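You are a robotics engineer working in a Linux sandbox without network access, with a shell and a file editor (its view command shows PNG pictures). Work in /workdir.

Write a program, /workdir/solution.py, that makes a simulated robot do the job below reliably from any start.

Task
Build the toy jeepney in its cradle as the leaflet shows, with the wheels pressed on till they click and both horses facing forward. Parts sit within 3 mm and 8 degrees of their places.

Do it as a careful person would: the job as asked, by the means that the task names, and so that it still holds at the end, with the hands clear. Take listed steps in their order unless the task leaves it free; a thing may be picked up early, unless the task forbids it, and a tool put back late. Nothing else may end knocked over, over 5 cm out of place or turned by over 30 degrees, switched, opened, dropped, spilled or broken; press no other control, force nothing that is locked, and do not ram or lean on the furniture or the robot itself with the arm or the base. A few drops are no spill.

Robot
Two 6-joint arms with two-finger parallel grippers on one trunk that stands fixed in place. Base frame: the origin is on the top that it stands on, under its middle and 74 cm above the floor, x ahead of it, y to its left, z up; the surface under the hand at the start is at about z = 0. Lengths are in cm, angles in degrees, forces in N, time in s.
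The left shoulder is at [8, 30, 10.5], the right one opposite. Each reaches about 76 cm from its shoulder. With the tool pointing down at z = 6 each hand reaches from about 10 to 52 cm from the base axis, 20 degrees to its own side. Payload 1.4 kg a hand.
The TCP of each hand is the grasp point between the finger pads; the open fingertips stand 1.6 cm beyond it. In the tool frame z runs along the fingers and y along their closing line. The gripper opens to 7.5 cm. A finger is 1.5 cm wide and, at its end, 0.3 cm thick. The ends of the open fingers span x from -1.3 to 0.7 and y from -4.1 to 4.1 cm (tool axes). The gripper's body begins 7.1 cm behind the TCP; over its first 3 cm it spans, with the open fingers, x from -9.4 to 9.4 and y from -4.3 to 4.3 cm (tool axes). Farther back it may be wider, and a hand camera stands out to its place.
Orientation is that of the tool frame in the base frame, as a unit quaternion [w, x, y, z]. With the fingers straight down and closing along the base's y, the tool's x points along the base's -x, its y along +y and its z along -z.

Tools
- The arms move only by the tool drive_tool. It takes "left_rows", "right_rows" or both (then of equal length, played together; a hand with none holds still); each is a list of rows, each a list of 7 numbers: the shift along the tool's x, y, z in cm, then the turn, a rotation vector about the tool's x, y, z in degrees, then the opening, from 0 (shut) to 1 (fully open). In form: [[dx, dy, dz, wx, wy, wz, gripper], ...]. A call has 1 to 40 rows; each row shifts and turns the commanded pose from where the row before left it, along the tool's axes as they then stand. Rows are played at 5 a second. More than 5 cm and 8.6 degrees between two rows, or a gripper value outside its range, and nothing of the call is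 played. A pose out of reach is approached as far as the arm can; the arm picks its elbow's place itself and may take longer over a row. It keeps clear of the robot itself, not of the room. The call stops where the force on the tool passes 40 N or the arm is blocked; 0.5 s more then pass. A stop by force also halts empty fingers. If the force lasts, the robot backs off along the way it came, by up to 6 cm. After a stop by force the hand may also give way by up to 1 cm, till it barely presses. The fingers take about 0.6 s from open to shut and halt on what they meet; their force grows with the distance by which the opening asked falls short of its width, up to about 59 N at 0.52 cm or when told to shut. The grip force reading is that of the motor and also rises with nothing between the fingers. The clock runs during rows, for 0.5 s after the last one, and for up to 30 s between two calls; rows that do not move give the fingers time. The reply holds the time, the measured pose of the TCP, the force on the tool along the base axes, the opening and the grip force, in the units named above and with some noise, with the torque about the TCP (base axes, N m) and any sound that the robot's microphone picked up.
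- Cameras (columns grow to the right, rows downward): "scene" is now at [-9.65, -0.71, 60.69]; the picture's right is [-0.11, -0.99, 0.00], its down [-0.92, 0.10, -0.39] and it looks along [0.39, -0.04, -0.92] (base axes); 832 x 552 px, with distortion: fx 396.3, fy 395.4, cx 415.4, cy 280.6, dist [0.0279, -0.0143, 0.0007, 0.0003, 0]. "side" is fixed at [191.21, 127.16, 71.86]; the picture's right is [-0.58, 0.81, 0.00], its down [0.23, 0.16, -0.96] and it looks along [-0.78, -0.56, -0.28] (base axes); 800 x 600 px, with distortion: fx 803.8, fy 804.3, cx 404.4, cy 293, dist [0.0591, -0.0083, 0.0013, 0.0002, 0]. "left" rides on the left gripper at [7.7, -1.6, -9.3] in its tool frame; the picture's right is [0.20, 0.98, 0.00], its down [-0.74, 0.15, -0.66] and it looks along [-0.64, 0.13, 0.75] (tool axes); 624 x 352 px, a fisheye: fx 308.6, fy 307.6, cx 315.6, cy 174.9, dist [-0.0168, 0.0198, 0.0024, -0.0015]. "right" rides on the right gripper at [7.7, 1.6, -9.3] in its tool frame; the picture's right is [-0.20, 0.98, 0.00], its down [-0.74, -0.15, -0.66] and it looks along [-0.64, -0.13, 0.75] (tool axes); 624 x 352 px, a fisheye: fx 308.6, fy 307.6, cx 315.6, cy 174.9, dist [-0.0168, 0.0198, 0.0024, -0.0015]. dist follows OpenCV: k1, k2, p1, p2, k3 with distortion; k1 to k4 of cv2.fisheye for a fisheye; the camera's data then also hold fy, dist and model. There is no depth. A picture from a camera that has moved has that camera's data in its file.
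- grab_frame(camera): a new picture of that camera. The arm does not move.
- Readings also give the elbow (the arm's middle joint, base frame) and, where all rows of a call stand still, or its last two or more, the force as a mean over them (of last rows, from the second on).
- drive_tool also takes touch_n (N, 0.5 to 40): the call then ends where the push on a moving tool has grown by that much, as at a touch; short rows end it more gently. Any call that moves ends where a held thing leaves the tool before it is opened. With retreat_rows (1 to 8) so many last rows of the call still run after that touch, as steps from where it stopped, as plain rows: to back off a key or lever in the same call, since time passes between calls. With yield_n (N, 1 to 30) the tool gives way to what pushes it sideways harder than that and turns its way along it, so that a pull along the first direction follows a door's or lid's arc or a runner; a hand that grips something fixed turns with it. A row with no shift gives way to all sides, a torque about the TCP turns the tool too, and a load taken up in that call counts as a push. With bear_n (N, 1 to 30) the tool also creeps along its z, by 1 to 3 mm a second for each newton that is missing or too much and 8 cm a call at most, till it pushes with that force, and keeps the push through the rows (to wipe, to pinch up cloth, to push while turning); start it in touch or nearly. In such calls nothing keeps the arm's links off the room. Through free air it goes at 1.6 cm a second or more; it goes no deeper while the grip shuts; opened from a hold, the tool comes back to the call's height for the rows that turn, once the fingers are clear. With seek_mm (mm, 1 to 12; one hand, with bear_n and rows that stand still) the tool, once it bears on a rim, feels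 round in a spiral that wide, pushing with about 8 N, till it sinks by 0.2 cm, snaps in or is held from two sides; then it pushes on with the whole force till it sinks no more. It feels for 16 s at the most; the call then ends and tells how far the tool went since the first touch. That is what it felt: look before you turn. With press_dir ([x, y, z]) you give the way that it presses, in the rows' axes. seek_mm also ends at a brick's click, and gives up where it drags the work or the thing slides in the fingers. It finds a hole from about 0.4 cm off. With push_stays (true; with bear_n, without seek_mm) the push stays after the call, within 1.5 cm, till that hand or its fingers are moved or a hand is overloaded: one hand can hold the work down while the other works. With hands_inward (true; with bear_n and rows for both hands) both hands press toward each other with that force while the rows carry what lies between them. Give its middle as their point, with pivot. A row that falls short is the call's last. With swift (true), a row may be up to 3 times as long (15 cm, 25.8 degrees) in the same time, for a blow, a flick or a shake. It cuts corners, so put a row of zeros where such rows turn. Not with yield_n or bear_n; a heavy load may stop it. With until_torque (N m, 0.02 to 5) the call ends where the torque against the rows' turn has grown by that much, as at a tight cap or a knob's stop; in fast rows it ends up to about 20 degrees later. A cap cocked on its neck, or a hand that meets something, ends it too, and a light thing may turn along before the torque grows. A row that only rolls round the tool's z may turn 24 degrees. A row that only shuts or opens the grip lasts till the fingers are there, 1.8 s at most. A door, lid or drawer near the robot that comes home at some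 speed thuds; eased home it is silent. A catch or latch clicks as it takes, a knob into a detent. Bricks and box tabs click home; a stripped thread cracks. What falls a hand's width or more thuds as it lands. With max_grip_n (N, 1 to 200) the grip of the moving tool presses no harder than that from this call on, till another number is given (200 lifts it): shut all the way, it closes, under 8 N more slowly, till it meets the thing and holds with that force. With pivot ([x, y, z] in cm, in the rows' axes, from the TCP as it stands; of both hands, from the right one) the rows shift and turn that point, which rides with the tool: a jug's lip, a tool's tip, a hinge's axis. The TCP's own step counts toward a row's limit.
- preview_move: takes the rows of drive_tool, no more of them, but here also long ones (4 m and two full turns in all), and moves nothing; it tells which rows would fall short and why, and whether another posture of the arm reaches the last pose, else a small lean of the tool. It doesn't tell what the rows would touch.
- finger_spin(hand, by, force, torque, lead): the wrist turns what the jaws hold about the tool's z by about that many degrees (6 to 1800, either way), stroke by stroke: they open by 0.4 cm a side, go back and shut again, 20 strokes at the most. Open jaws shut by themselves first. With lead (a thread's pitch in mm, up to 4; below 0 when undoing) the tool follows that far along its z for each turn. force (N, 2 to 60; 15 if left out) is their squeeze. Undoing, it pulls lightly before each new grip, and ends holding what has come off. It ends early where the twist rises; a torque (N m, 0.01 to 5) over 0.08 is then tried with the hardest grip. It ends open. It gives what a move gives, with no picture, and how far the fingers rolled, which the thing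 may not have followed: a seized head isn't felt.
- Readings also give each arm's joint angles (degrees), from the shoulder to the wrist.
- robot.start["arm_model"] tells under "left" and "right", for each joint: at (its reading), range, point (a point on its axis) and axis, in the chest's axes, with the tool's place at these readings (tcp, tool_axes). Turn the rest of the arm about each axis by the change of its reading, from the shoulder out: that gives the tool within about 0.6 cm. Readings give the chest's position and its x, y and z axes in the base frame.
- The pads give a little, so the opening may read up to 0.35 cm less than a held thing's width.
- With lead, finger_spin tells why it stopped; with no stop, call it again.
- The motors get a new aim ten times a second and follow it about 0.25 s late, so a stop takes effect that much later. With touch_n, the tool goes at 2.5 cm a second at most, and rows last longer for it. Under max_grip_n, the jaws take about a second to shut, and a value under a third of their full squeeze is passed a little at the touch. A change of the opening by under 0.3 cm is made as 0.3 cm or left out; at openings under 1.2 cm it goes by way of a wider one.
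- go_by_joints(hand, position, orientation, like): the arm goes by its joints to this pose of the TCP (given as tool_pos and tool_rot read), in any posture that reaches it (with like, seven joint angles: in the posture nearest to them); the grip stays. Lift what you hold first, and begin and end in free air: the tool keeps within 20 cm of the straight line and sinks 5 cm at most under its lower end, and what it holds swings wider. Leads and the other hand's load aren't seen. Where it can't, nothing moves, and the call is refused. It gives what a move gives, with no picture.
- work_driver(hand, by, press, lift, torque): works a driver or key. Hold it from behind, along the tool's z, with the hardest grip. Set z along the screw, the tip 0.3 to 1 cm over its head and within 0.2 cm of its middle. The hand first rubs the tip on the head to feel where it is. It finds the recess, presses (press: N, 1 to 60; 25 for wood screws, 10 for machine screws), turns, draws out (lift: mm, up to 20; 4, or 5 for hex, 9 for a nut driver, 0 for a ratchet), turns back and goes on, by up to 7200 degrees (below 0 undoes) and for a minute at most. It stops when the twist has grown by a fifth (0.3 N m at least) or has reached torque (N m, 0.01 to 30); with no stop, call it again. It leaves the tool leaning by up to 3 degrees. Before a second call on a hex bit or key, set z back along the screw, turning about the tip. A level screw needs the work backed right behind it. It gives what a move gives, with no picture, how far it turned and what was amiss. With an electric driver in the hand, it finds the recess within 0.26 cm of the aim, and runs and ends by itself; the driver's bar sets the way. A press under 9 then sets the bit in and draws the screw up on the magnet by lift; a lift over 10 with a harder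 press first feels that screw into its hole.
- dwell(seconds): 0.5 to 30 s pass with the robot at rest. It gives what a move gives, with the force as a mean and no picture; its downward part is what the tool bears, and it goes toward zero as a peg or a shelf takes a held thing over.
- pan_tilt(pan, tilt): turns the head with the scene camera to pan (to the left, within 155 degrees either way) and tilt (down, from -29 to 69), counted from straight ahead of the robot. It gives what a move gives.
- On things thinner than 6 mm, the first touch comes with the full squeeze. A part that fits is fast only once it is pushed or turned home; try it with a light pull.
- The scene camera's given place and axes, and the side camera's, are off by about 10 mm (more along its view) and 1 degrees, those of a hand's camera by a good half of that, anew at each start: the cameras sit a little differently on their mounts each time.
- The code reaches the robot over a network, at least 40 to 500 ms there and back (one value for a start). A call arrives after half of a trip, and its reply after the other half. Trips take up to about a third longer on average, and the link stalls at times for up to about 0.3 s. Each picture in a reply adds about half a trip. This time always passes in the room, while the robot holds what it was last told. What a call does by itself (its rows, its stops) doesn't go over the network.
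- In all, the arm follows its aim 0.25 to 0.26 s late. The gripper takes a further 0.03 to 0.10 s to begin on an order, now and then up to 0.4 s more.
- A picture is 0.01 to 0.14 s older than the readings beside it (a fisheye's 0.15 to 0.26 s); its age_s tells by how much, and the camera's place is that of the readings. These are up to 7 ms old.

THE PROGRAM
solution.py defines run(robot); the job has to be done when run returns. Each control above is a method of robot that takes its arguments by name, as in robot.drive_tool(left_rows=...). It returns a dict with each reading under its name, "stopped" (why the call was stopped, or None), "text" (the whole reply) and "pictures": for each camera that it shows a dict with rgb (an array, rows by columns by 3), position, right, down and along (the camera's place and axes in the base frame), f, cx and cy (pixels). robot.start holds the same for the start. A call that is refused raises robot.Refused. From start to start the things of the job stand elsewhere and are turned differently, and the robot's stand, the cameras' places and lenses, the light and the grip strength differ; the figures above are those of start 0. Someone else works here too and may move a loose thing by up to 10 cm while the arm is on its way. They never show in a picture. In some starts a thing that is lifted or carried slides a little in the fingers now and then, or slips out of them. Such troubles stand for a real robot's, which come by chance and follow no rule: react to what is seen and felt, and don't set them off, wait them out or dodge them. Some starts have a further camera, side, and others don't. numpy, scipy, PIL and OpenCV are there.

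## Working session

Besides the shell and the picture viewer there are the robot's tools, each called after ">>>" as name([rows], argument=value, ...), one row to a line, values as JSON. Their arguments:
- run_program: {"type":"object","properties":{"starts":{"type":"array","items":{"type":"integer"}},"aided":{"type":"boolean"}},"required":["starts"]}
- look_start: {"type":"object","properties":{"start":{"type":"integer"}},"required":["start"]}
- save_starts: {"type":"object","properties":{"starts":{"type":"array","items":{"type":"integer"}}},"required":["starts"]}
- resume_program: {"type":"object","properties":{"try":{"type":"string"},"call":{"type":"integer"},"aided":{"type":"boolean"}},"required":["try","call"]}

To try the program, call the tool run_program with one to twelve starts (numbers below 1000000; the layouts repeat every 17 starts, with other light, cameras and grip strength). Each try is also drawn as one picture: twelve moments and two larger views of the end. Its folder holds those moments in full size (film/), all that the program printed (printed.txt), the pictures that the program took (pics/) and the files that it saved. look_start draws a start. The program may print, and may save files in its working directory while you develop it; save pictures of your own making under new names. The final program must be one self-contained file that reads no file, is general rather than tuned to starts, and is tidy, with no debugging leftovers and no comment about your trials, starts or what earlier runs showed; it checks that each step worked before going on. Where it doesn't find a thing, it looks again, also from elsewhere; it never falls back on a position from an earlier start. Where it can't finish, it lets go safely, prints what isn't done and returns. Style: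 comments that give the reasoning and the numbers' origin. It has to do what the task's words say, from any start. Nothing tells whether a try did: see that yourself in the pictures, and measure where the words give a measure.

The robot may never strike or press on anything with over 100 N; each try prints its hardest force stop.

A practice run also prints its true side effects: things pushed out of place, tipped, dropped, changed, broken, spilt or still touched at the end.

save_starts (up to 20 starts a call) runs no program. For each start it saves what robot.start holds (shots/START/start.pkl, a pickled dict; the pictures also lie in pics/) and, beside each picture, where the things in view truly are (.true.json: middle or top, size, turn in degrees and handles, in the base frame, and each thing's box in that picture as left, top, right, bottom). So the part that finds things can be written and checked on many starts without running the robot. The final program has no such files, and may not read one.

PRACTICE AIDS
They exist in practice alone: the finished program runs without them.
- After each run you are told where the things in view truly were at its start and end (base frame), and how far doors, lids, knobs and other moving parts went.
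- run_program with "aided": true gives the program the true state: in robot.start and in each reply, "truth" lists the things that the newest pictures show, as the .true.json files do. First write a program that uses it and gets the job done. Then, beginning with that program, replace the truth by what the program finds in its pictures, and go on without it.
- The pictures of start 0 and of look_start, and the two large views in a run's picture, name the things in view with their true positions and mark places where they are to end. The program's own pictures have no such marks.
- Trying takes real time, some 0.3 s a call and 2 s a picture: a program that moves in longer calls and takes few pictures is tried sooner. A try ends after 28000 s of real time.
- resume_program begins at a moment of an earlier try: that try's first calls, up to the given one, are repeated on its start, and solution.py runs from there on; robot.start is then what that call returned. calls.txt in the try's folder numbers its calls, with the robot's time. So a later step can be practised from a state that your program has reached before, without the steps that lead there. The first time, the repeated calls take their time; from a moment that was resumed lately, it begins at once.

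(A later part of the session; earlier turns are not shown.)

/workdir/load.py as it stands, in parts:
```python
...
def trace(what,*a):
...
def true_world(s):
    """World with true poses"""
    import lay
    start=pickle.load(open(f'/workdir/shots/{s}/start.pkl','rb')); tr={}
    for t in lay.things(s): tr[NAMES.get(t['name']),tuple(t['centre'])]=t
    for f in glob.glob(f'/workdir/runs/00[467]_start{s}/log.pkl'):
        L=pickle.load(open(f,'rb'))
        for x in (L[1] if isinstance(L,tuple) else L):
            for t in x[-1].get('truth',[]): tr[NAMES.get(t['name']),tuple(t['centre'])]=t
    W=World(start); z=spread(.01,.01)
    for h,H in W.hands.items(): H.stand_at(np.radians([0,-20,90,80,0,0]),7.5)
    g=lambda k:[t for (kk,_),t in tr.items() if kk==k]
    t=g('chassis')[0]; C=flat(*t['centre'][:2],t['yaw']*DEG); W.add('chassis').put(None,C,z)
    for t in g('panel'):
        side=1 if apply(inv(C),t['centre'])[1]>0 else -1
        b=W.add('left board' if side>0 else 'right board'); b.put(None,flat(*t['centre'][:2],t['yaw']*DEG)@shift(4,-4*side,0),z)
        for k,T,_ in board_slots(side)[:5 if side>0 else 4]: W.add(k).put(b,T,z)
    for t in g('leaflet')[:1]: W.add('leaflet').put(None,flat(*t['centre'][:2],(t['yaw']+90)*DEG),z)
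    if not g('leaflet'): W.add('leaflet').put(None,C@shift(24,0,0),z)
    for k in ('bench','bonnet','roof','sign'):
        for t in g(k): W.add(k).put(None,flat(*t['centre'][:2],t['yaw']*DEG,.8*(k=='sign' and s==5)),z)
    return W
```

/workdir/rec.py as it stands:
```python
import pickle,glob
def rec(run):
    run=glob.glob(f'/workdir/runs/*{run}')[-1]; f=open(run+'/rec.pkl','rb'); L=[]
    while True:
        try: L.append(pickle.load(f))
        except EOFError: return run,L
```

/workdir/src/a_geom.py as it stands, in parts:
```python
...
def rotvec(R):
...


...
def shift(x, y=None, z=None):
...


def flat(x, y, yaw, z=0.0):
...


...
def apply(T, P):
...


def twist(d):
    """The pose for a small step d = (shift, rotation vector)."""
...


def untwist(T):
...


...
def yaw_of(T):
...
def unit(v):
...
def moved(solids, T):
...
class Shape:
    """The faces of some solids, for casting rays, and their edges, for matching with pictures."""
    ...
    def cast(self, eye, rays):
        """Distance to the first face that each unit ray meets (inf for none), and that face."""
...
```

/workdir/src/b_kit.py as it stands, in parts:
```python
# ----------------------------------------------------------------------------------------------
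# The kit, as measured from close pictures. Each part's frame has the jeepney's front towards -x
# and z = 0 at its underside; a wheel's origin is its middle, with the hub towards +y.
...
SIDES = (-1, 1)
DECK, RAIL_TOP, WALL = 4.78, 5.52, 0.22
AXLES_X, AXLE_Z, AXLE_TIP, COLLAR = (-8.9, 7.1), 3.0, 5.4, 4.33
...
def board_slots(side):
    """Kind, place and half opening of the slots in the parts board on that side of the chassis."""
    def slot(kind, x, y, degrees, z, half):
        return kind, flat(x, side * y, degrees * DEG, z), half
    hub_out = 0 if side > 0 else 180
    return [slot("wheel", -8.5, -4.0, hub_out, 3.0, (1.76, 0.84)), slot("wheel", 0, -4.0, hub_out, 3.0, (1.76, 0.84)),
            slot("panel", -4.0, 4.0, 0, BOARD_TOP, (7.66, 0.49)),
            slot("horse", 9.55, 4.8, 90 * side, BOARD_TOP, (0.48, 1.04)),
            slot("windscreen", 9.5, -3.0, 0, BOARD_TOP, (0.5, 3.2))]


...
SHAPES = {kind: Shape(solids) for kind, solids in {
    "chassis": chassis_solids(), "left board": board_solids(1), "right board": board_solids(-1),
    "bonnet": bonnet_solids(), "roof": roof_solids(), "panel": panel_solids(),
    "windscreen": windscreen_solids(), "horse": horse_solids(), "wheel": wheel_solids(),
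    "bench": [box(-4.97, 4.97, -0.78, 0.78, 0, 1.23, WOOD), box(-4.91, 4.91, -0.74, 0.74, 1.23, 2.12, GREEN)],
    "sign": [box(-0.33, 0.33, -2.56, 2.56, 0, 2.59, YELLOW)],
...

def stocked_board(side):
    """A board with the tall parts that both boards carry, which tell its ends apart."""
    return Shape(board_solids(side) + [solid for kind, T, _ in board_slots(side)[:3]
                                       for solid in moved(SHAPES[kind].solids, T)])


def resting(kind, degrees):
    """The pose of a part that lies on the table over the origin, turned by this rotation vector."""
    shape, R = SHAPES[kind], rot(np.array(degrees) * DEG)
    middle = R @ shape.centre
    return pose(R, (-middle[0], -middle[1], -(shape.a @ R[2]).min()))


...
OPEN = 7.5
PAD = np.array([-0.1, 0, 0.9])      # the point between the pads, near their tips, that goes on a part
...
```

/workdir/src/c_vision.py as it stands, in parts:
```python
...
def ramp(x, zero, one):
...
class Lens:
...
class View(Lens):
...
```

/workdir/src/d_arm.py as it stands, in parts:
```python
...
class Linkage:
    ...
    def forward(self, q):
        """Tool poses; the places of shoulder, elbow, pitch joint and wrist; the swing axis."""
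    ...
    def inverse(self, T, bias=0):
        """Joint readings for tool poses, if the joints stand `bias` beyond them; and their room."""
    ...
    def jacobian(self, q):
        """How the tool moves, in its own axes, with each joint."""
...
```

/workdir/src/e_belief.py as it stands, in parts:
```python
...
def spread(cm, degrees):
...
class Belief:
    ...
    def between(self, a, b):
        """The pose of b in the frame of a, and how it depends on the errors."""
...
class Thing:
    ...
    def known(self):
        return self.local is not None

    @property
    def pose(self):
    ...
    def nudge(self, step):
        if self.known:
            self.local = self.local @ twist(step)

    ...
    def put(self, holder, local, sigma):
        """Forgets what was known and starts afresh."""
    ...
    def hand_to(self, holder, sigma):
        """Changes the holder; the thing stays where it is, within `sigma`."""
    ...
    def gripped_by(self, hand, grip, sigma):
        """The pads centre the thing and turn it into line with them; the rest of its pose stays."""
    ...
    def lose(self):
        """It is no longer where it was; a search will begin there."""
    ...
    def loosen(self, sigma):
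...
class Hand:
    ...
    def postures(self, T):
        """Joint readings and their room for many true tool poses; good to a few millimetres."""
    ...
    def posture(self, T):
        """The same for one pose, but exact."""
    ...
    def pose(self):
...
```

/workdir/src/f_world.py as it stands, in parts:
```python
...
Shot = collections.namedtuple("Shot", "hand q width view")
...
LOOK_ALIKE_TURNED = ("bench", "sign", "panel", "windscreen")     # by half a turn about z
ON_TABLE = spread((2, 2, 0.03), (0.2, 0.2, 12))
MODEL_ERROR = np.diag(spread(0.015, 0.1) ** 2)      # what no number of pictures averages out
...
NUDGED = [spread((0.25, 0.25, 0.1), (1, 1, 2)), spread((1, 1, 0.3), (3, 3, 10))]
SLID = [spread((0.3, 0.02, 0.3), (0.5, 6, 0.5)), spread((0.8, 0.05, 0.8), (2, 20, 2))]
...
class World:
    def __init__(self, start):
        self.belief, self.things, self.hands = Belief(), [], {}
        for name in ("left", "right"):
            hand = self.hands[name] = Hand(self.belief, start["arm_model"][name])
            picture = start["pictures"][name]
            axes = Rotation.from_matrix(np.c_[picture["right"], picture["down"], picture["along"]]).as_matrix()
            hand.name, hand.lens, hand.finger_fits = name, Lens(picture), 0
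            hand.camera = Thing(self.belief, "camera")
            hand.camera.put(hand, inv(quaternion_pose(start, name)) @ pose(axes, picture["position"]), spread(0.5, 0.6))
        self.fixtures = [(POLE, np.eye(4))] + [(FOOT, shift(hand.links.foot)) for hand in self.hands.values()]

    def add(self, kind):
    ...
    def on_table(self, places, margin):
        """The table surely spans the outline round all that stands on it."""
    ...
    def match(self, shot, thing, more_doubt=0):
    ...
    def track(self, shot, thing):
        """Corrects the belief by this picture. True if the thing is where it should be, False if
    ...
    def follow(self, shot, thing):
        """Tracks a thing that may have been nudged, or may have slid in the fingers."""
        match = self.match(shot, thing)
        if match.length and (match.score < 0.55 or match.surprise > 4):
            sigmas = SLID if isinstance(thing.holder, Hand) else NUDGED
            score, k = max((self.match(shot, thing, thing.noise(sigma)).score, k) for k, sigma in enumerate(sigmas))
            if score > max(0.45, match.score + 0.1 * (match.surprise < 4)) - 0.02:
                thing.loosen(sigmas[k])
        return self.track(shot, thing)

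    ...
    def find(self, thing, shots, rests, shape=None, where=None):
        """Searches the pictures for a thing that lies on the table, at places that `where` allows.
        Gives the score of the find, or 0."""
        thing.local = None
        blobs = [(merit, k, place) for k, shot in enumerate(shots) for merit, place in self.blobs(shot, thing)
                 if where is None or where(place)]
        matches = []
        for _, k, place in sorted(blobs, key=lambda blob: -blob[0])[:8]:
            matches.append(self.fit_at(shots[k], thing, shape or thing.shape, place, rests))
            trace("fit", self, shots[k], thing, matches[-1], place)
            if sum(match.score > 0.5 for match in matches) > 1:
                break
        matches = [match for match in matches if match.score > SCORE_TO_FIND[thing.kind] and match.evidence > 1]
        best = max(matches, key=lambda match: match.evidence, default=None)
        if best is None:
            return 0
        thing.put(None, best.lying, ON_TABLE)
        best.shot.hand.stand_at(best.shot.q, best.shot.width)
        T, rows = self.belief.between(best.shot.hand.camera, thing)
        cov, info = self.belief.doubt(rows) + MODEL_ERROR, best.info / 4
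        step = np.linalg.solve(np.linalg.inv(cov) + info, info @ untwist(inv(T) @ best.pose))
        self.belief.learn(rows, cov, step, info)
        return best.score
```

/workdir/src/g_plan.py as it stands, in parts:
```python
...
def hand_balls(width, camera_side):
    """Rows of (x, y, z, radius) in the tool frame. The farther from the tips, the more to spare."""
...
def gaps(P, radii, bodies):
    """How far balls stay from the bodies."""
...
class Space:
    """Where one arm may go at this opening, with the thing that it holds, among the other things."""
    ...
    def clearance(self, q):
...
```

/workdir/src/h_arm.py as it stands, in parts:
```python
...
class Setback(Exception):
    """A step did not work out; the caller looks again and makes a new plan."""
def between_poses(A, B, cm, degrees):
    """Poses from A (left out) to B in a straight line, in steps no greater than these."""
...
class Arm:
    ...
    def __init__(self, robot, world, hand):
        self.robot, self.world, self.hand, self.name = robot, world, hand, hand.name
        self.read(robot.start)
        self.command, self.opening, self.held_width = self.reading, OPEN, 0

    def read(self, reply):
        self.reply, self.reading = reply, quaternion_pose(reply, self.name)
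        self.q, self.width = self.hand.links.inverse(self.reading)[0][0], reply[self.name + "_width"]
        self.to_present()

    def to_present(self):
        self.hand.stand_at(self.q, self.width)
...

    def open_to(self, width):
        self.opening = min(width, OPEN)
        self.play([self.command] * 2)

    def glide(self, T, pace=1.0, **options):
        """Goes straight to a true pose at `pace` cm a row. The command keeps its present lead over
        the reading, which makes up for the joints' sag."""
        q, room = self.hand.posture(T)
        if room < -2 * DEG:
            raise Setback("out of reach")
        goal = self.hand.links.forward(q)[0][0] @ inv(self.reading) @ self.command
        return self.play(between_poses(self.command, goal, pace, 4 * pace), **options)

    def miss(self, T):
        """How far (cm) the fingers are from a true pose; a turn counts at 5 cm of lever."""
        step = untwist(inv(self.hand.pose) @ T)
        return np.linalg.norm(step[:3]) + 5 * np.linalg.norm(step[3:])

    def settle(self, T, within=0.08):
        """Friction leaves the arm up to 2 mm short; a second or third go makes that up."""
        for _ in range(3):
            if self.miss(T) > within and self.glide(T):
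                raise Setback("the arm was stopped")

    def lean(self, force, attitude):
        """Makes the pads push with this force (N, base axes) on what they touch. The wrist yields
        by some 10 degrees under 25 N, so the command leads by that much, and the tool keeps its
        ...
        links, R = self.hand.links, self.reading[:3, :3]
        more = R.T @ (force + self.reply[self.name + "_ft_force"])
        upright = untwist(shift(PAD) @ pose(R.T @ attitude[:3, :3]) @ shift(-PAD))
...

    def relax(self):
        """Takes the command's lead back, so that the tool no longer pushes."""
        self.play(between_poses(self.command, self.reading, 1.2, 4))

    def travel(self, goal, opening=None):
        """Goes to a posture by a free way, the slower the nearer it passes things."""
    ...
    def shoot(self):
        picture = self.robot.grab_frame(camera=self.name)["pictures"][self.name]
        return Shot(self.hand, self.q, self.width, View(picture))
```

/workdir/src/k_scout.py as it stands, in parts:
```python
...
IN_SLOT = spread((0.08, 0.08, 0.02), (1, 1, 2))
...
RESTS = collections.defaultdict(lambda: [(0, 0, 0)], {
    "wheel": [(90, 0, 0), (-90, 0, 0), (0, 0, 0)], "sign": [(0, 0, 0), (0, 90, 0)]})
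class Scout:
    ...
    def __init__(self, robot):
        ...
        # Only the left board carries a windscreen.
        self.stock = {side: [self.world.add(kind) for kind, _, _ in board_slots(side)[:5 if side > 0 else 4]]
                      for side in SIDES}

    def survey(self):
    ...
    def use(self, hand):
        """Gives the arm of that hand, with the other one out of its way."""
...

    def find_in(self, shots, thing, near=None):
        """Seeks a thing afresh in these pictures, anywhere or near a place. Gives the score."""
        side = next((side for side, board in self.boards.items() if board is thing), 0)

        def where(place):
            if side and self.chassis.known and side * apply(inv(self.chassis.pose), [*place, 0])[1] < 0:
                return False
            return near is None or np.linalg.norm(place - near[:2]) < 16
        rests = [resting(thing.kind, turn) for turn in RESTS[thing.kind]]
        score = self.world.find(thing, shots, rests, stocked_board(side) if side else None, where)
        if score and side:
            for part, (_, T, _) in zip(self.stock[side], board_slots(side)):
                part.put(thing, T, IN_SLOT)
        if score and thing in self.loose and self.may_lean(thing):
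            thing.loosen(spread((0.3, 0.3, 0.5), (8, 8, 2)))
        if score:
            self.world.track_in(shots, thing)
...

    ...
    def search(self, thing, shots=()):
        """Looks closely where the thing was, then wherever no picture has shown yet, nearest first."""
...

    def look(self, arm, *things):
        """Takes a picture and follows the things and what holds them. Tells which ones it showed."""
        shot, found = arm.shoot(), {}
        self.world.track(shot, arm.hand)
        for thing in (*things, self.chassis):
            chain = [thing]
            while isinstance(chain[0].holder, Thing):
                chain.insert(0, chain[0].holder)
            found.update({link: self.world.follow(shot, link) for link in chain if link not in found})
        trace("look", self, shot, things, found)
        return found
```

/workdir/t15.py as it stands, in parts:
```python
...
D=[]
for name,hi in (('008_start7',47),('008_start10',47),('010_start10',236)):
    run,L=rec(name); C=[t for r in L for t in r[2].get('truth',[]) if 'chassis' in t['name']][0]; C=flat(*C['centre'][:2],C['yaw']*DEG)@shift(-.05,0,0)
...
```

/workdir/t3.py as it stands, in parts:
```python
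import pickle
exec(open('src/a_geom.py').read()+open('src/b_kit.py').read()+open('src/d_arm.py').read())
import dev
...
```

```bash
cd /workdir && sed -i 's/C@shift(24,0,0)/C@shift(28,-2,0)/' load.py && cat > src/i_grips.py <<'EOF'


# ----------------------------------------------------------------------------------------------
# Grips. A grip is the tool's pose in a part's frame. Grips that differ only by a turn under
# which the part looks the same form a family: any member may take it and any other set it down.
# ----------------------------------------------------------------------------------------------
def off_centre(spot, axis, by, cost):
    """Spots to either side, for a part that lies flat: the tips then stay above the table."""
    return [(np.add(spot, side * by * np.eye(3)[axis]), cost) for side in SIDES]


# Per kind: closing axis, width there, and pairs of (where the pads go, extra cost).
FACES = {
    "wheel": [(0, 4.36, [((0, 0.15, 0), 0), *off_centre((0, 0, 0), 1, 0.5, 1.0)])],
    "bench": [(1, 1.5, [((0, 0, 1.65), 0), ((-2.2, 0, 1.65), 0.5), ((-4.2, 0, 1.65), 1.5), ((-3.5, 0, 0.9), 2)]),
              (2, 2.12, off_centre((-3.5, 0, 1.06), 1, 0.3, 2))],
    "bonnet": [(1, 5.46, [((0, 0, 2.2), 0), ((-2, 0, 2.3), 0.7), ((2, 0, 2.3), 0.7)])],
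    "roof": [(1, 3.86, [((1.3, 0, 2.15), 0), ((-1.2, 0, 2.15), 0.3)])],
    "panel": [(1, 0.66, [((x, 0, 5.0), (x / 5) ** 2) for x in (0, -3.6, 3.6, -6.6, 6.6)]),
              (2, 6.17, off_centre((-4.5, 0, 3.08), 1, 0.55, 3) + off_centre((4.5, 0, 3.08), 1, 0.55, 3))],
    "windscreen": [(0, 0.66, [((0, y, 5.0), abs(y) / 4) for y in (0, -2.3, 2.3)]),
                   (1, 6.06, [((0, 0, 4.6), 0.8), *off_centre((0, 0, 3.2), 0, 0.55, 3)])],
    "sign": [(0, 0.66, [((0, 0, 1.7), 0)]), (1, 5.12, [((0, 0, 1.7), 0.8), *off_centre((0, 0, 1.6), 0, 0.55, 3)])],
    "horse": [(1, 0.58, [((-0.05, 0, 1.95), 0), ((-0.9, 0, 2.6), 1.0)]),
              (0, 3.05, [((-0.14, 0, 1.9), 4)]), (0, 2.47, off_centre((0.18, 0, 1.8), 1, 0.5, 4))],
}
STAND_OFF = 4.5     # cm along the fingers from which a grip is begun, and to which the hand leaves
SPARE_TO_TAKE, SPARE_TO_LEAVE = 1.2, 0.7    # cm that the fingers open beyond the part's width
LIFT = 1.5 * UP     # frees a part from any slot or peg, with 0.7 cm to spare

# A place for a part: its pose in a holder's frame (None: the table), and the shift that frees it.
Seat = collections.namedtuple("Seat", "holder local way_out")


def seat_pose(seat):
    return seat.local if seat.holder is None else seat.holder.pose @ seat.local


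def way_out_of(seat):
    return seat.way_out if seat.holder is None else seat.holder.pose[:3, :3] @ seat.way_out


def same_looking_turns(kind):
    if kind == "wheel":
        return np.array([pose(rot([0, a, 0])) for a in np.arange(0, 360, 15) * DEG])
    return np.array([np.eye(4)] + [flat(0, 0, np.pi)] * (kind in ("bench", "sign")))


@functools.lru_cache(maxsize=None)
def grips_on(kind):
    """Rows of (pose, width, extra cost), for every tilt at which the hand keeps clear of the part."""
    rows = []
    for (axis, width, spots), sign in itertools.product(FACES[kind], SIDES):
        closing, fingers = sign * np.eye(3)[axis], np.eye(3)[axis - 1]
        balls = hand_balls(round(min(width + 0.6, OPEN), 1), 0)
        for (spot, cost), tilt in itertools.product(spots, np.arange(0, 360, 10) * DEG):
            T = pose(np.c_[np.cross(closing, fingers), closing, fingers] @ rot([0, tilt, 0]), spot) @ shift(-PAD)
            if (SHAPES[kind].distance(apply(T, balls[:, :3])) > balls[:, 3] - 0.05).all():
                rows.append((T, width, cost))
    return rows


class Grips:
    """All grips on a part, family after family; if it is in a hand, that grip comes first."""

    def __init__(self, part):
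        rows = [(inv(part.local), part.holder.width, 0)] if isinstance(part.holder, Hand) else []
        poses, widths, costs = map(np.array, zip(*rows, *grips_on(part.kind)))
        turns = same_looking_turns(part.kind)
        self.size, self.pose = len(turns), (turns @ poses[:, None]).reshape(-1, 4, 4)
        self.width, self.cost = np.repeat(widths, self.size), np.repeat(costs, self.size)

    def best_in_family(self, costs):
        """For each grip (last axis), the least cost among the members of its family."""
        return np.repeat(costs.reshape(*costs.shape[:-1], -1, self.size).min(-1), self.size, axis=-1)


def about_pad(degrees):
    return shift(PAD) @ pose(rot(np.array(degrees) * DEG)) @ shift(-PAD)


def pose_costs(space, X, openings, way_out):
    """The cost (inf: impossible) of working at tool poses X: the hand has to come and go along its
    fingers at that opening, and to make the shift `way_out`. Upright and roomy is cheap."""
    cost, openings = np.full(len(X), np.inf), np.minimum(np.broadcast_to(openings, len(X)), OPEN)
    hand, possible = space.hand, X[:, 2, 2] < -0.3
    for space.width in np.unique(openings[possible]):
        i = np.flatnonzero(possible & (openings == space.width))
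        clear, room = np.full(len(X), FAR), np.full(len(X), np.inf)
        for back, out in ((0, 0), (STAND_OFF, 0), (STAND_OFF / 2, 0), (0, 1)):
            q, to_limits = hand.postures(shift(out * way_out) @ X[i] @ shift(0, 0, -back))
            i, q, room[i] = i[to_limits > 1.5 * DEG], q[to_limits > 1.5 * DEG], np.minimum(room[i], to_limits)
            if len(i):
                clear[i] = np.minimum(clear[i], space.clearance(q))
            i = i[clear[i] > 0]
        cost[i] = 2 * (np.arccos(np.clip(-X[i, 2, 2], -1, 1)) ** 2 + ramp(room[i], 12 * DEG, 0) ** 2 +
                       ramp(clear[i], 0.6, 0) ** 2)
    return cost
EOF
sed -i 's/            i, q, room\[i\] = i\[to_limits > 1.5 \* DEG\], q\[to_limits > 1.5 \* DEG\], np.minimum(room\[i\], to_limits)/            room[i] = np.minimum(room[i], to_limits)\n            i, q = i[to_limits > 1.5 * DEG], q[to_limits > 1.5 * DEG]/' src/i_grips.py
cat > src/j_planner.py <<'EOF'


# ----------------------------------------------------------------------------------------------
# Planning the next move of a part: straight to its seat, or by way of one or two stops, where
# it gets another grip or another hand. Costs are in about the risk of a tilt of 40 degrees.
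# ----------------------------------------------------------------------------------------------
Move = collections.namedtuple("Move", "cost part hand grip width skew seat")

# Beyond the reach of a square grip, the fingers may close askew (degrees about the tool's x and z):
# a free part then turns into line with the pads. A slot allows little of that.
SKEWS = sorted(((abs(x) * 1.5 + abs(z)) / 5, (x, 0, z))
               for x in (0, -8, 8, -16, 16) for z in (0, -10, 10, -20, 20, -35, 35))
SKEW_IN_SLOT, STOP_COST = 4.5, 5
# How a part may be stood on the table (rotation vector, degrees), and the cost of its tipping over.
STANDS = collections.defaultdict(lambda: [((0, 0, 0), 0)], {
    "wheel": [((90, 0, 0), 0)], "bench": [((0, 0, 0), 0), ((0, 90, 0), 3)], "panel": [((0, 0, 0), 4)],
    "windscreen": [((0, 0, 0), 4)], "horse": [((0, 0, 0), 3)]})


class Planner:
    def __init__(self, world, part, without=(), keep_off=()):
        """`without` are things taken to be gone; stops are to be far from the places `keep_off`."""
        self.world, self.part, self.without, self.keep_off = world, part, [part, *without], keep_off
        self.grips, self.hands = Grips(part), list(world.hands.values())
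        self.spaces = [Space(world, hand, OPEN, self.without, other_parked=True) for hand in self.hands]
        self.take, self.skew = map(np.array, zip(*map(self.takes, self.spaces)))

    def costs(self, space, T, spare=SPARE_TO_TAKE, way_out=LIFT):
        return pose_costs(space, T @ self.grips.pose, self.grips.width + spare, way_out)

    def takes(self, space):
        """For each grip, the cost of taking the part where it is, and the skew that this needs."""
        grips, part = self.grips, self.part
        cost, skews = np.full(len(grips.cost), np.inf), np.zeros((len(grips.cost), 3))
        if isinstance(part.holder, Hand):
            cost[0] = 0 if part.holder is space.hand else np.inf
            return cost, skews
        for extra, skew in SKEWS[:1] if part.kind == "wheel" else SKEWS:
            if extra <= SKEW_IN_SLOT or part.holder is None:
                i = np.flatnonzero(cost > extra + grips.cost)
                new = extra + grips.cost[i] + pose_costs(space, part.pose @ grips.pose[i] @ about_pad(skew),
                                                         grips.width[i] + SPARE_TO_TAKE, LIFT)
                skews[i[new < cost[i]]], cost[i] = skew, np.minimum(cost[i], new)
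        return cost, skews

    def leaves(self, seat):
        """For each hand and grip, the cost of setting the part into the seat."""
        strays = [(thing.shape, thing.pose) for thing in self.world.things
                  if thing.known and thing.holder is None and thing not in self.without and thing.kind in FACES]
        swept = np.vstack([apply(shift(out * way_out_of(seat)) @ seat_pose(seat), self.part.shape.skin) for out in (0, 0.7, 1.4)])
        if gaps(swept, np.zeros(len(swept)), strays).min() < 0.6:
            return np.full(self.take.shape, np.inf)
        return self.grips.best_in_family(np.array([self.costs(space, seat_pose(seat), SPARE_TO_LEAVE, way_out_of(seat))
                                                   for space in self.spaces]))

    def best(self, total, seat):
        h, k = np.unravel_index(total.argmin(), total.shape)
        return Move(total[h, k], self.part, self.hands[h], self.grips.pose[k], self.grips.width[k],
                    about_pad(self.skew[h, k]), seat)

    def next_move(self, seat):
        leave = self.leaves(seat)
        direct = self.best(self.take + leave, seat)
        if direct.cost < STOP_COST + 2 or np.isinf(leave.min()):
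            return direct
        return min(direct, self.to_stop(leave), key=lambda move: move.cost)

    def to_stop(self, leave=0):
        """The best move to a stop, if it costs `leave` to finish with each hand and grip. Stops on
        the table are first rated as if it were bare, and in full only once they seem best."""
        stops, extra = self.slot_stops() + self.table_stops(), None
        if np.isinf(self.take.min()) or not stops:
            return self.best(self.take + np.inf, None)
        stops, extra = [stop for stop, _ in stops], STOP_COST + np.array([cost for _, cost in stops])
        bare = [Space(self.world, hand, OPEN, self.world.things, other_parked=True) for hand in self.hands]

        def rate(stop, spaces):
            return [self.costs(space, seat_pose(stop)) for space in spaces]
        exact = np.array([stop.holder is not None for stop in stops])
        work = np.array([rate(stop, self.spaces if full else bare) for stop, full in zip(stops, exact)], np.float32)
        while True:
            down, up = self.grips.best_in_family(work), work + self.grips.cost
            last = extra + (up + leave).min((1, 2))
            onward = np.minimum(last, extra + (up + (down + last[:, None, None]).min(0)).min((1, 2)))
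            total = self.take + down + onward[:, None, None]
            k = total.min((1, 2)).argmin()
            if exact[k] or np.isinf(total[k].min()):
                return self.best(total[k], stops[k])
            work[k], exact[k] = rate(stops[k], self.spaces), True

    def wanted_free(self, place):
        return any(np.linalg.norm(place[:2] - spot[:2]) < 10 + self.part.shape.radius for spot in self.keep_off)

    def slot_stops(self):
        """Empty slots in the boards, either way round. A panel also stands on end in a windscreen's."""
        kind, stops = self.part.kind, []
        for board in (thing for thing in self.world.things if thing.known and thing.kind.endswith("board")):
            others = [(thing.shape, thing.pose) for thing in self.world.things
                      if thing.known and thing not in (board, self.part)]
            for slot_kind, T, _ in board_slots(1 if board.kind == "left board" else -1):
                ways = [np.eye(4)] * (slot_kind == kind)
                if (slot_kind, kind) == ("windscreen", "panel"):
                    ways = [flat(0, 0, np.pi / 2) @ resting(kind, (0, turn, 0)) for turn in (-90, 90)]
                place = apply(board.pose @ T, [(0, 0, 0.5)])
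                if gaps(place, np.zeros(1), others)[0] > 0.8 and not self.wanted_free(place[0]):
                    stops += [(Seat(board, T @ flat(0, 0, yaw) @ way, LIFT), 1) for way in ways for yaw in (0, np.pi)]
        return stops

    def table_stops(self):
        """Poses on bare table, in the best spots for each hand and for both together."""
        world, bodies, kind = self.world, self.world.bodies([self.part]), self.part.kind
        spots = np.array([(x, y, 1.0) for x in np.arange(-30, 70, 3) for y in np.arange(-50, 100, 3)])
        spots = spots[world.on_table(spots, 3) & (gaps(spots, np.zeros(len(spots)), bodies) > 2.5)]
        spots = spots[[not self.wanted_free(spot) for spot in spots]]
        elbow_room = cKDTree(np.vstack([apply(T, shape.skin) for shape, T in bodies])).query(spots)[0]
        # A hand works best 25 to 42 cm from its foot.
        awkward = np.array([np.maximum(np.abs(np.linalg.norm(spots - hand.links.foot, axis=1) - 33.5) - 8.5, 0)
                            for hand in self.hands])
        chosen = []
        for weights, count in (((0.5, 0), 5), ((0.5, 0.5), 3)):
            merit = np.minimum(elbow_room, 12) - weights @ awkward
            for _ in range(min(count, len(spots))):
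                chosen.append(merit.argmax())
                merit[np.linalg.norm(spots - spots[chosen[-1]], axis=1) < 5] -= 3
        skin, yaws = self.part.shape.skin[::3], np.arange(0, 360, 360 if kind == "wheel" else 24) * DEG
        poses = [(flat(*spots[k, :2], yaw) @ resting(kind, turn), cost)
                 for k in set(chosen) for yaw in yaws for turn, cost in STANDS[kind]]
        return [(Seat(None, T, LIFT), cost) for T, cost in poses if gaps(apply(T, skin), np.zeros(len(skin)), bodies).min() > 2]


# ----------------------------------------------------------------------------------------------
# A part beyond the reach of any grip is drawn nearer with the fingertips on its top. With the
# hand rolled on its side and nearly level, they reach 7 cm farther than a grip does.
# ----------------------------------------------------------------------------------------------
def plan_drag(world, hand, part):
    """The tool's pose in the part's frame and the shift to make, or None."""
    shape, T, others = part.shape, part.pose, world.bodies([part])
    space, inward = Space(world, hand, 0, [part], other_parked=True), unit((hand.links.foot - T[:3, 3]) * (1, 1, 0))
    # Spots on its top that are level for 0.5 cm all round.
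    ring = np.array([(0, 0, 0), (0.5, 0, 0), (-0.5, 0, 0), (0, 0.5, 0), (0, -0.5, 0)])
    spots = []
    for x, y in itertools.product(np.arange(-4, 4.1), repeat=2):
        over = apply(T, shape.centre) + pose(rot([0, 0, yaw_of(T)]))[:3, :3] @ (x, y, 20)
        depths = [shape.cast(apply(inv(T), over + step), -T[2:3, :3])[0][0] for step in ring]
        if max(depths) < 20 and np.ptp(depths) < 0.1:
            spots.append(over - depths[0] * UP)
    # A narrow part would tip over if it were pulled more than 30 degrees off its length.
    pulls = [rot([0, 0, turn]) @ inward * cm for turn in np.arange(-60, 61, 10) * DEG for cm in (5, 8, 11)]
    pulls = [pull for pull in pulls if part.kind != "bench" or abs(unit(pull) @ T[:3, 0]) > np.cos(30 * DEG)]
    skin = apply(T, shape.skin[::2])
    pulls = [pull for pull in pulls if gaps(np.vstack([skin + pull * share for share in (0.3, 0.6, 1)]),
                                            np.zeros(3 * len(skin)), others).min() > 0.7]
    options, tips = [], np.array([(x, y, 1.6) for x in (-0.68, 0.54) for y in (-0.29, 0.29)])
    for spot, tilt, roll in itertools.product(sorted(spots, key=lambda spot: -spot @ inward)[:4], range(30, 70, 5), range(-90, 91, 30)):
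        slew = np.arctan2(*(spot - hand.links.foot)[1::-1])
        X = hand.links.forward([slew, 0, np.pi / 2, (90 - tilt) * DEG, 0, roll * DEG])[0][0]
        lowest = tips @ X[2, :3] < (tips @ X[2, :3]).min() + 0.1
        X[:3, 3] = spot - X[:3, :3] @ tips[lowest].mean(0)
        balls = hand_balls(0, 0)
        if shape.distance(apply(inv(T) @ shift(0.3 * UP) @ X, balls[:, :3])).__sub__(balls[:, 3]).min() < 0:
            continue
        for pull in sorted(pulls, key=lambda pull: -pull @ inward):
            q, room = hand.postures(np.array([shift(pull * share + up * UP) @ X for share, up in ((0, 2.5), (0, 0), (0.5, 0), (1, 0))]))
            if room.min() < 2 * DEG:
                break
            if space.clearance(q).min() > 0.4:
                options.append((tilt / 20 - pull @ inward + 2 * ramp(room.min(), 8 * DEG, 0), inv(T) @ X, pull))
                break
    return min(options, key=lambda option: option[0])[1:] if options else None
EOF
python - <<'EOF'
def sub(f,a,b):
    s=open(f).read(); assert s.count(a)==1,(f,a,s.count(a)); open(f,'w').write(s.replace(a,b))
sub('src/j_planner.py','''        stops, extra = self.slot_stops() + self.table_stops(), None
        if np.isinf(self.take.min()) or not stops:
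''','''        stops = self.slot_stops() + self.table_stops() if np.isfinite(self.take.min()) else []
        if not stops:
''')
sub('src/j_planner.py','''        if shape.distance(apply(inv(T) @ shift(0.3 * UP) @ X, balls[:, :3])).__sub__(balls[:, 3]).min() < 0:''','''        if (shape.distance(apply(inv(T) @ shift(0.3 * UP) @ X, balls[:, :3])) < balls[:, 3]).any():''')
sub('src/j_planner.py','pose(rot([0, 0, yaw_of(T)]))[:3, :3] @ (x, y, 20)','rot([0, 0, yaw_of(T)]) @ (x, y, 20)')
sub('src/e_belief.py','''        return self.local is not None
''','''        return self.local is not None and (not isinstance(self.holder, Thing) or self.holder.known)
''')
sub('src/e_belief.py','''        if self.known:
            self.local = self.local @ twist(step)''','''        if self.local is not None:
            self.local = self.local @ twist(step)''')
sub('src/f_world.py','''            sigmas = SLID if isinstance(thing.holder, Hand) else NUDGED
''','''            sigmas = SLID if isinstance(thing.holder, Hand) else NUDGED
            if thing.kind in STAY_LEVEL:
                sigmas = [sigma * (1, 1, 0, 0, 0, 1) for sigma in sigmas]
''')
sub('src/f_world.py','ON_TABLE =','STAY_LEVEL = ("chassis", "left board", "right board")\nON_TABLE =')
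sub('src/f_world.py','hand.name, hand.lens, hand.finger_fits = name, Lens(picture), 0','hand.name, hand.lens = name, Lens(picture)')
sub('src/f_world.py','''        thing.local = None
        blobs''','''        thing.holder, thing.local = None, None
        blobs''')
s=open('src/b_kit.py').read(); a=s.index('def stocked_board'); b=s.index('def resting'); open('src/b_kit.py','w').write(s[:a]+s[b:])

# arm
sub('src/h_arm.py','''        self.read(robot.start)
        self.command''','''        self.clicks = 0
        self.read(robot.start)
        self.command''')
sub('src/h_arm.py','''        self.to_present()

    def to_present''','''        self.clicks += "heard: snap" in reply["text"]
        self.to_present()

    def to_present''')
s=open('src/h_arm.py').read(); a=s.index('    def open_to'); b=s.index('    def miss')
s=s[:a]+'''    def open_to(self, width):
        self.opening = min(width, OPEN)
        self.play([self.command])

    def line_to(self, T, pace, start=None):
        """Commands that lead straight to a true pose at `pace` cm a row. They keep the present
        lead over the reading, which makes up for the joints' sag."""
        q, room = self.hand.posture(T)
        if room < -2 * DEG:
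            raise Setback("out of reach")
        goal = self.hand.links.forward(q)[0][0] @ inv(self.reading) @ self.command
        return between_poses(self.command if start is None else start, goal, pace, 4 * pace)

    def glide(self, T, pace=1.0):
        return self.play(self.line_to(T, pace))

    def let_go(self, width):
        """Opens and draws back along the fingers. A row that only opens lasts till they are open."""
        self.opening = min(width, OPEN)
        self.play([self.command, *self.line_to(self.hand.pose @ shift(0, 0, -STAND_OFF), 0.8)])

'''+s[b:]
a=s.index('    def lean'); b=s.index('    def relax')
s=s[:a]+'''    def leading(self, command, force, step=np.zeros(6)):
        """The command, changed so that the pads push harder by `force` (N, base axes) and the tool
        makes a small `step`. The wrist yields by some 10 degrees under 25 N: it has to lead by that."""
        links, force = self.hand.links, command[:3, :3].T @ force
        by_joint = links.jacobian(self.q)
        lead = np.linalg.solve(by_joint, step) + self.GIVE * (by_joint.T @ np.r_[force, np.cross(PAD, force)])
        return links.forward(links.inverse(command)[0][0] + lead)[0][0]

    def lean(self, newtons, way, unloaded):
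        """Pushes with this force along `way`, and brings the tool back to the line and the attitude
        of the reading `unloaded`. One call gets most of the way there."""
        gone = (apply(self.reading, PAD) - apply(unloaded, PAD)) @ way
        more = (newtons + way @ self.reply[self.name + "_ft_force"]) * way
        goal = self.leading(self.command, more, untwist(inv(self.reading) @ shift(gone * way) @ unloaded))
        return self.play(between_poses(self.command, goal, 0.7, 2.5))

'''+s[b:]
s=s.replace("links, force = self.hand.links, command[:3, :3].T @ force","links, force = self.hand.links, self.reading[:3, :3].T @ force")
s=s.replace('''        picture = self.robot.grab_frame(camera=self.name)["pictures"][self.name]
        return Shot(self.hand, self.q, self.width, View(picture))''','''        reply = self.robot.grab_frame(camera=self.name)
        self.clicks += "heard: snap" in reply["text"]
        return Shot(self.hand, self.q, self.width, View(reply["pictures"][self.name]))''')
s=s.replace("self.play(between_poses(self.command, self.reading, 1.2, 4))","self.play(between_poses(self.command, self.reading, 1.6, 5))")
open('src/h_arm.py','w').write(s)

# scout
sub('src/k_scout.py','''        self.stock = {side: [self.world.add(kind) for kind, _, _ in board_slots(side)[:5 if side > 0 else 4]]
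                      for side in SIDES}
''','''        self.stock = {side: [] for side in SIDES}
        for side, board in self.boards.items():
            for kind, T, _ in board_slots(side)[:5 if side > 0 else 4]:
                self.stock[side].append(self.world.add(kind))
                self.stock[side][-1].put(board, T, IN_SLOT)
''')
s=open('src/k_scout.py').read(); a=s.index('    def find_in'); b=s.index('        if score and thing in self.loose')
s=s[:a]+'''    def find_in(self, shots, thing, near=None):
        """Seeks a thing afresh in these pictures, anywhere or near a place. Gives the score."""
        side = next((side for side, board in self.boards.items() if board is thing), 0)

        def where(place):
            if self.chassis.known:      # the boards flank it, and the leaflet stands behind it
                x, y, _ = apply(inv(self.chassis.pose), [*place, 0])
                if side * y < 0 or (thing is self.leaflet and np.hypot(x - 30, y) > 25):
                    return False
            return near is None or np.linalg.norm(place - near[:2]) < 16
        # A board is sought together with its wheels and panel, which tell its ends apart.
        carried = [solid for part in self.world.things if part.holder is thing and part.kind in ("wheel", "panel")
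                   for solid in moved(part.shape.solids, part.local)]
        rests = [resting(thing.kind, turn) for turn in RESTS[thing.kind]]
        score = self.world.find(thing, shots, rests, Shape(thing.shape.solids + carried), where)
'''+s[b:]
a=s.index('    def look(')
s=s[:a]+'''    def look(self, arm, *things):
        """Takes a picture and follows the things and what holds them. Tells which ones it showed.
        Other loose things close by are checked too: someone may have moved them."""
        shot, found, world = arm.shoot(), {}, self.world
        world.track(shot, arm.hand)
        for thing in (*things, self.chassis):
            chain = [thing]
            while isinstance(chain[0].holder, Thing):
                chain.insert(0, chain[0].holder)
            found.update({link: world.follow(shot, link) for link in chain if link not in found})
        eye = arm.hand.camera.pose[:3, 3]
        for thing in (*self.boards.values(), *self.loose):
            if thing.known and thing.holder is None and thing not in found and np.linalg.norm(thing.pose[:3, 3] - eye) < 28:
                if world.follow(shot, thing) is False and world.match(shot, thing).length > 100:
                    thing.lose()
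        trace("look", self, shot, things, found)
        return found
'''
open('src/k_scout.py','w').write(s)
EOF
cat > src/l_builder.py <<'EOF'


# ----------------------------------------------------------------------------------------------
# The work.
# ----------------------------------------------------------------------------------------------
JUST_GRIPPED = spread((0.06, 0.03, 0.05), (0.7, 1.5, 0.7))
CARRIED = spread((0.05, 0.005, 0.04), (0.1, 1, 0.1))
TOUCHED = spread((0.06, 0.06, 0), (0, 0, 0.4))      # the play of the chassis in its cradle
# Offsets tried in turn when a part lands on a rim, along and across the line of sight, in units of
# the play: 0.15 cm in a slot or on a peg, 0.22 cm on an axle.
HOPS = [(0, 0), (0, 0), (-1, 0), (1, 0), (0, 1), (0, -1), (-2, 0), (2, 0)]


class Builder(Scout):

    # ---- Taking a part ----

    def sight(self, arm, part):
        """Makes sure that the part, and the board that it may be in, are where they were."""
        found = self.look(arm, part)
        for thing in (part.holder, part):
            if found.get(thing) is False and thing is not self.chassis:
                thing.lose()
                raise Setback(f"the {thing.kind} is not where it was")

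    def approach(self, arm, part, aim, opening):
        """Goes to the pose aim(), which follows the part. A part that may have been moved or is
        known only roughly is first looked at from higher up."""
        doubt = np.trace(self.world.belief.doubt(self.world.belief.between(arm.hand, part)[1])[:3, :3])
        if part.holder is None or doubt > 0.4 ** 2:
            for higher in (shift(5 * UP) @ aim(), shift(2 * UP) @ aim() @ shift(0, 0, -5)):
                q, room = arm.hand.posture(higher)
                if room > 0 and Space(self.world, arm.hand, max(opening, 4)).clearance(q)[0] > 1:
                    arm.travel(q, max(opening, 4))
                    self.sight(arm, part)
                    break
        q, room = arm.hand.posture(aim())
        if room < 0:
            raise Setback("out of reach")
        arm.travel(q, opening)
        self.sight(arm, part)
        if arm.miss(aim()) > 2.5:
            raise Setback(f"the {part.kind} has been moved")

    def pick(self, move):
        arm, part, opening = self.use(move.hand), move.part, move.width + SPARE_TO_TAKE

        def aim(back):
            return part.pose @ move.grip @ move.skew @ shift(0, 0, -back)
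        self.approach(arm, part, lambda: aim(STAND_OFF), opening)
        arm.settle(aim(STAND_OFF), 0.6)
        arm.glide(aim(STAND_OFF / 2))
        self.sight(arm, part)
        arm.settle(aim(STAND_OFF / 2), 0.3)
        if arm.glide(aim(0), 0.7) or arm.miss(aim(0)) > 0.8:
            arm.glide(aim(STAND_OFF))
            raise Setback(f"something is in the way of the {part.kind}")
        arm.open_to(0)
        trace("gripped", self, arm, move)
        if abs(arm.width - move.width + 0.1) > 0.4:
            arm.let_go(opening)
            part.loosen(NUDGED[0])
            raise Setback(f"the fingers did not close on the {part.kind}")
        arm.held_width = arm.width
        askew = spread((0.15, 0, 0.15), (0, 4, 0)) * np.linalg.norm(rotvec(move.skew[:3, :3])) / (15 * DEG)
        part.gripped_by(arm.hand, move.grip, JUST_GRIPPED + askew)
        if np.linalg.norm(arm.reply[arm.name + "_ft_force"]) > 9:
            arm.relax()
        arm.glide(shift(LIFT) @ arm.hand.pose, 0.5)
        self.look(arm, part)

    def drag(self, part):
        """Draws a far part nearer, pressing on its top with about 5 N."""
        hand = min(self.arms, key=lambda hand: np.linalg.norm(part.pose[:3, 3] - hand.links.foot))
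        plan = plan_drag(self.world, hand, part)
        if plan is None:
            raise Setback(f"the {part.kind} cannot be reached")
        (touch, pull), arm = plan, self.use(hand)
        trace("drag", (part.pose @ touch)[:3, 3], pull, untwist(touch))
        self.approach(arm, part, lambda: shift(2.5 * UP) @ part.pose @ touch, 0)
        arm.glide(shift(0.8 * UP) @ part.pose @ touch)
        self.sight(arm, part)
        arm.settle(shift(0.6 * UP) @ part.pose @ touch, 0.2)
        down = arm.line_to(part.pose @ touch, 0.4)
        along = arm.line_to(shift(pull) @ part.pose @ touch, 0.6, down[-1])
        up = arm.line_to(shift(pull + 3 * UP) @ part.pose @ touch, 1.0, along[-1])
        arm.play(down + [arm.leading(T, -5 * UP) for T in down[-1:] * 3 + along] + up)
        part.local = shift(pull) @ part.local
        part.lose()

    # ---- Setting it down ----

    def turned_to_suit(self, arm, seat):
        """The seat, with the held part turned the way that suits the hand best; None if none does."""
        part = arm.load
        turns = same_looking_turns(part.kind)
        cost = pose_costs(Space(self.world, arm.hand, OPEN, [part], other_parked=True),
                          seat_pose(seat) @ turns @ inv(part.local), arm.width + SPARE_TO_LEAVE, way_out_of(seat))
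        return seat._replace(local=seat.local @ turns[cost.argmin()]) if np.isfinite(cost.min()) else None

    def place(self, arm, seat):
        """Brings the held part into the seat, looking and feeling; it is still held at the end."""
        part, watch = arm.load, [arm.load] + [seat.holder] * (seat.holder is not None)
        way = unit(way_out_of(seat))
        on_axle = abs(way @ UP) < 0.5
        depth, play = (1.05, 0.22) if on_axle else (0.8, 0.15)      # how far it goes in, and its play

        def aim(gap, hop=(0, 0)):
            """The tool's pose with the part `gap` cm short of its seat."""
            sight = unit(np.cross(way, np.cross(seat_pose(seat)[:3, 3] - arm.hand.camera.pose[:3, 3], way)))
            aside = play * (hop[0] * sight + hop[1] * np.cross(way, sight))
            return shift(gap * way + aside) @ seat_pose(seat) @ inv(part.local)

        def short():
            return (part.pose - seat_pose(seat))[:3, 3] @ way
        arm.travel(arm.hand.posture(shift(0.8 * UP) @ aim(depth + 1))[0])
        part.loosen(CARRIED)
        self.look(arm, *watch)
        if seat.holder is None:
            arm.glide(aim(0.5), 0.7)
            arm.settle(aim(0.5), 0.2)
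            arm.glide(aim(-0.05), 0.25)
            return
        for hop in HOPS:
            arm.glide(aim(depth + 0.35, hop), 0.6)
            self.look(arm, *watch)
            arm.settle(aim(depth + 0.3, hop), 0.11)
            trace("hover", self, arm, seat)
            arm.glide(aim(depth - 0.45, hop), 0.2)
            trace("seated", self, arm, seat)
            if on_axle:
                if self.press(arm, -way, short):
                    return
            elif short() < depth - 0.25:
                arm.glide(aim(-0.05, hop), 0.25)
                trace("seated", self, arm, seat)
                if short() < 0.22 and self.look(arm, *watch)[seat.holder] is not False and short() < 0.3:
                    return
            arm.glide(shift((depth + 0.35 - short()) * way) @ arm.hand.pose, 0.5)
            part.loosen(CARRIED)
            seat.holder.loosen(TOUCHED)
        raise Setback(f"the {part.kind} does not go into its place")

    def press(self, arm, way, short):
        """Pushes a wheel along its axle, harder and harder, until it is heard to click. If the first
        push leaves it far short, the axle has missed the bore."""
        unloaded, clicks = arm.reading, arm.clicks
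        for newtons in (10, 16, 22, 28, 34):
            stopped = arm.lean(newtons, way, unloaded)
            trace("press", newtons, short(), untwist(inv(unloaded) @ arm.reading) / spread(1, 1))
            if stopped or arm.clicks > clicks or short() > 0.8 - newtons / 30:
                break
        arm.relax()
        return arm.clicks > clicks

    def release(self, arm, seat):
        """Lets go, draws back, and tells whether the part is seen to sit in its seat."""
        part, clicked = arm.load, abs(way_out_of(seat) @ UP) < 0.5
        if seat.holder is None:
            part.hand_to(None, spread((0.1, 0.1, 0.15), 2))
        else:
            part.put(seat.holder, seat.local, IN_SLOT)
            seat.holder.loosen(TOUCHED)
        arm.let_go(arm.width + SPARE_TO_LEAVE + 0.1)
        if clicked:
            self.look(arm)
            return True
        seen = self.look(arm, part)[part]
        trace("left", self, part, seat)
        if seen is False:
            part.lose()
        return part.known and np.abs(untwist(inv(seat_pose(seat)) @ part.pose) / spread(0.35, 7)).max() < 1

    # ---- The steps ----

    def carry_out(self, move):
        """Makes a move; gives the seat in which the part then sits, or None."""
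        trace("move", self, move)
        arm, part = self.arms[move.hand], move.part
        if arm.load is not part:
            self.pick(move)
        turned = self.turned_to_suit(arm, move.seat)
        if turned is None:
            raise Setback(f"the {part.kind} sits in the fingers otherwise than planned")
        self.place(arm, turned)
        return move.seat if self.release(arm, turned) else None

    def in_the_way(self, part, seat):
        """The waiting part, nearest first, without which this one could be taken and set in place."""
        places = np.array([part.pose[:3, 3], seat_pose(seat)[:3, 3]])

        def distance(thing):
            return cKDTree(apply(thing.pose, thing.shape.skin)).query(places)[0].min()
        near = sorted((thing for thing in self.world.things if thing.known and thing.kind in FACES and thing is not part
                       and thing.holder in (None, *self.boards.values()) and distance(thing) < 16), key=distance)

        def possible(without):
            planner = Planner(self.world, part, without)
            return np.isfinite(planner.take.min() + planner.leaves(seat).min())
        if near and not possible(()) and possible(near):
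            return next((thing for thing in near if possible([thing])), near[0])
        return None

    def advance(self, part, seat):
        """Does the next thing that brings the part nearer to its seat. True once it sits there."""
        held = next((arm.load for arm in self.arms.values() if arm.load), None)
        if held is None:
            for thing in (*self.boards.values(), *self.loose, part):
                if not thing.known:
                    self.search(thing)
        places = [seat_pose(seat)[:3, 3], part.pose[:3, 3]]
        if held in (None, part):
            move = Planner(self.world, part).next_move(seat)
            if np.isfinite(move.cost):
                return self.carry_out(move) is seat
        other = held or self.in_the_way(part, seat)
        move = other and Planner(self.world, other, keep_off=places).to_stop()
        if move and np.isfinite(move.cost):
            self.carry_out(move)
        elif held is None and part.holder is None:
            self.drag(part)
        else:
            raise Setback(f"there is no way to bring the {part.kind} to its place")
        return False

    def mount(self, part, seat):
        reason = "it took too many moves"
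        for _ in range(10):
            try:
                if self.advance(part, seat):
                    return
            except Setback as setback:
                reason = str(setback)
                trace("SETBACK", reason)
        raise Setback(reason)

    def steps(self):
        """The leaflet's steps: each part with its seat."""
        def on(holder, x, y, z):
            return Seat(holder, shift(x, y, z), LIFT)
        chassis, stock = self.chassis, self.stock
        steps = [(stock[side][k], Seat(chassis, flat(x, side * 5.05, (1 - side) * np.pi / 2, AXLE_Z), np.array([0, side * 1.5, 0])))
                 for side in (1, -1) for k, x in enumerate(AXLES_X)]
        steps += [(bench, on(chassis, 5.7, side * 1.95, DECK)) for bench, side in zip(self.benches, SIDES)]
        steps += [(stock[1][4], on(chassis, -4.41, 0, DECK)), (self.bonnet, on(chassis, -8.7, 0, DECK))]
        steps += [(stock[side][2], on(chassis, 4.2, side * 3.54, DECK)) for side in SIDES]
        steps += [(self.roof, on(chassis, 3.3, 0, 10.41)), (self.sign, on(self.roof, -7.25, 0, 1.16))]
        return steps + [(stock[side][3], on(self.bonnet, -1.79, side * 1.6, 3.31)) for side in SIDES]
EOF
python - <<'EOF'
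from rec import *
run,L=rec('010_start10')
print(repr(L[65][2]['text'][-400:])); print(L[65][2].keys()); print(repr(L[69][2]['text'][:600])); print(L[69][2].keys()); print({k:v for k,v in L[69][2]['pictures']['left'].items() if k!='rgb'}); print(L[0][2].keys())
EOF
```

```text
"orce: [-0.7, -0.7, 0.0]\nright_torque: [0.01, -0.02, 0.01]\nright_width: 7.5\nright_grip_force: 0.0\nright_joint angles: [-30.1, -20.1, 0.0, 88.2, 78.9, 89.8, -0.2]\nright_elbow: [-0.11, -26.39, 35.27]\nleft joints allow a turn about the tool's z of: [190.0, -60.0]\nchest position: [-0.02, 0.0, 10.49]\nchest axes: [[1.0, 0.0, 0.0], [0.0, 1.0, 0.0], [0.0, 0.0, 1.0]]\nhead pan, tilt: [24.4, 56.6]\nheard: snap"
dict_keys(['stopped', 'text', 'clock', 'left_tool_pos', 'left_tool_rot', 'left_ft_force', 'left_torque', 'left_width', 'left_grip_force', 'left_joint angles', 'left_elbow', 'right_tool_pos', 'right_tool_rot', 'right_ft_force', 'right_torque', 'right_width', 'right_grip_force', 'right_joint angles', 'right_elbow', "left joints allow a turn about the tool's z of", 'chest position', 'chest axes', 'head pan, tilt', 'heard', 'truth', 'pictures'])
'taken'
dict_keys(['stopped', 'text', 'taken', 'truth', 'pictures'])
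{'position': array([24.18, 32.71, 17.62]), 'right': array([-0.967 , -0.2542,  0.0178]), 'down': array([-0.1818,  0.7369,  0.6511]), 'along': array([-0.1786,  0.6263, -0.7588]), 'f': 308.6, 'cx': 315.6, 'cy': 174.9, 'fy': 307.6, 'dist': array([-0.0168,  0.0198,  0.0024, -0.0015]), 'model': 'fisheye', 'age_s': 0.209}
dict_keys(['stopped', 'text', 'clock', 'left_tool_pos', 'left_tool_rot', 'left_ft_force', 'left_torque', 'left_width', 'left_grip_force', 'left_joint angles', 'left_elbow', 'right_tool_pos', 'right_tool_rot', 'right_ft_force', 'right_torque', 'right_width', 'right_grip_force', 'right_joint angles', 'right_elbow', 'chest position', 'chest axes', 'head pan, tilt', 'truth', 'pictures', 'arm_model'])
```

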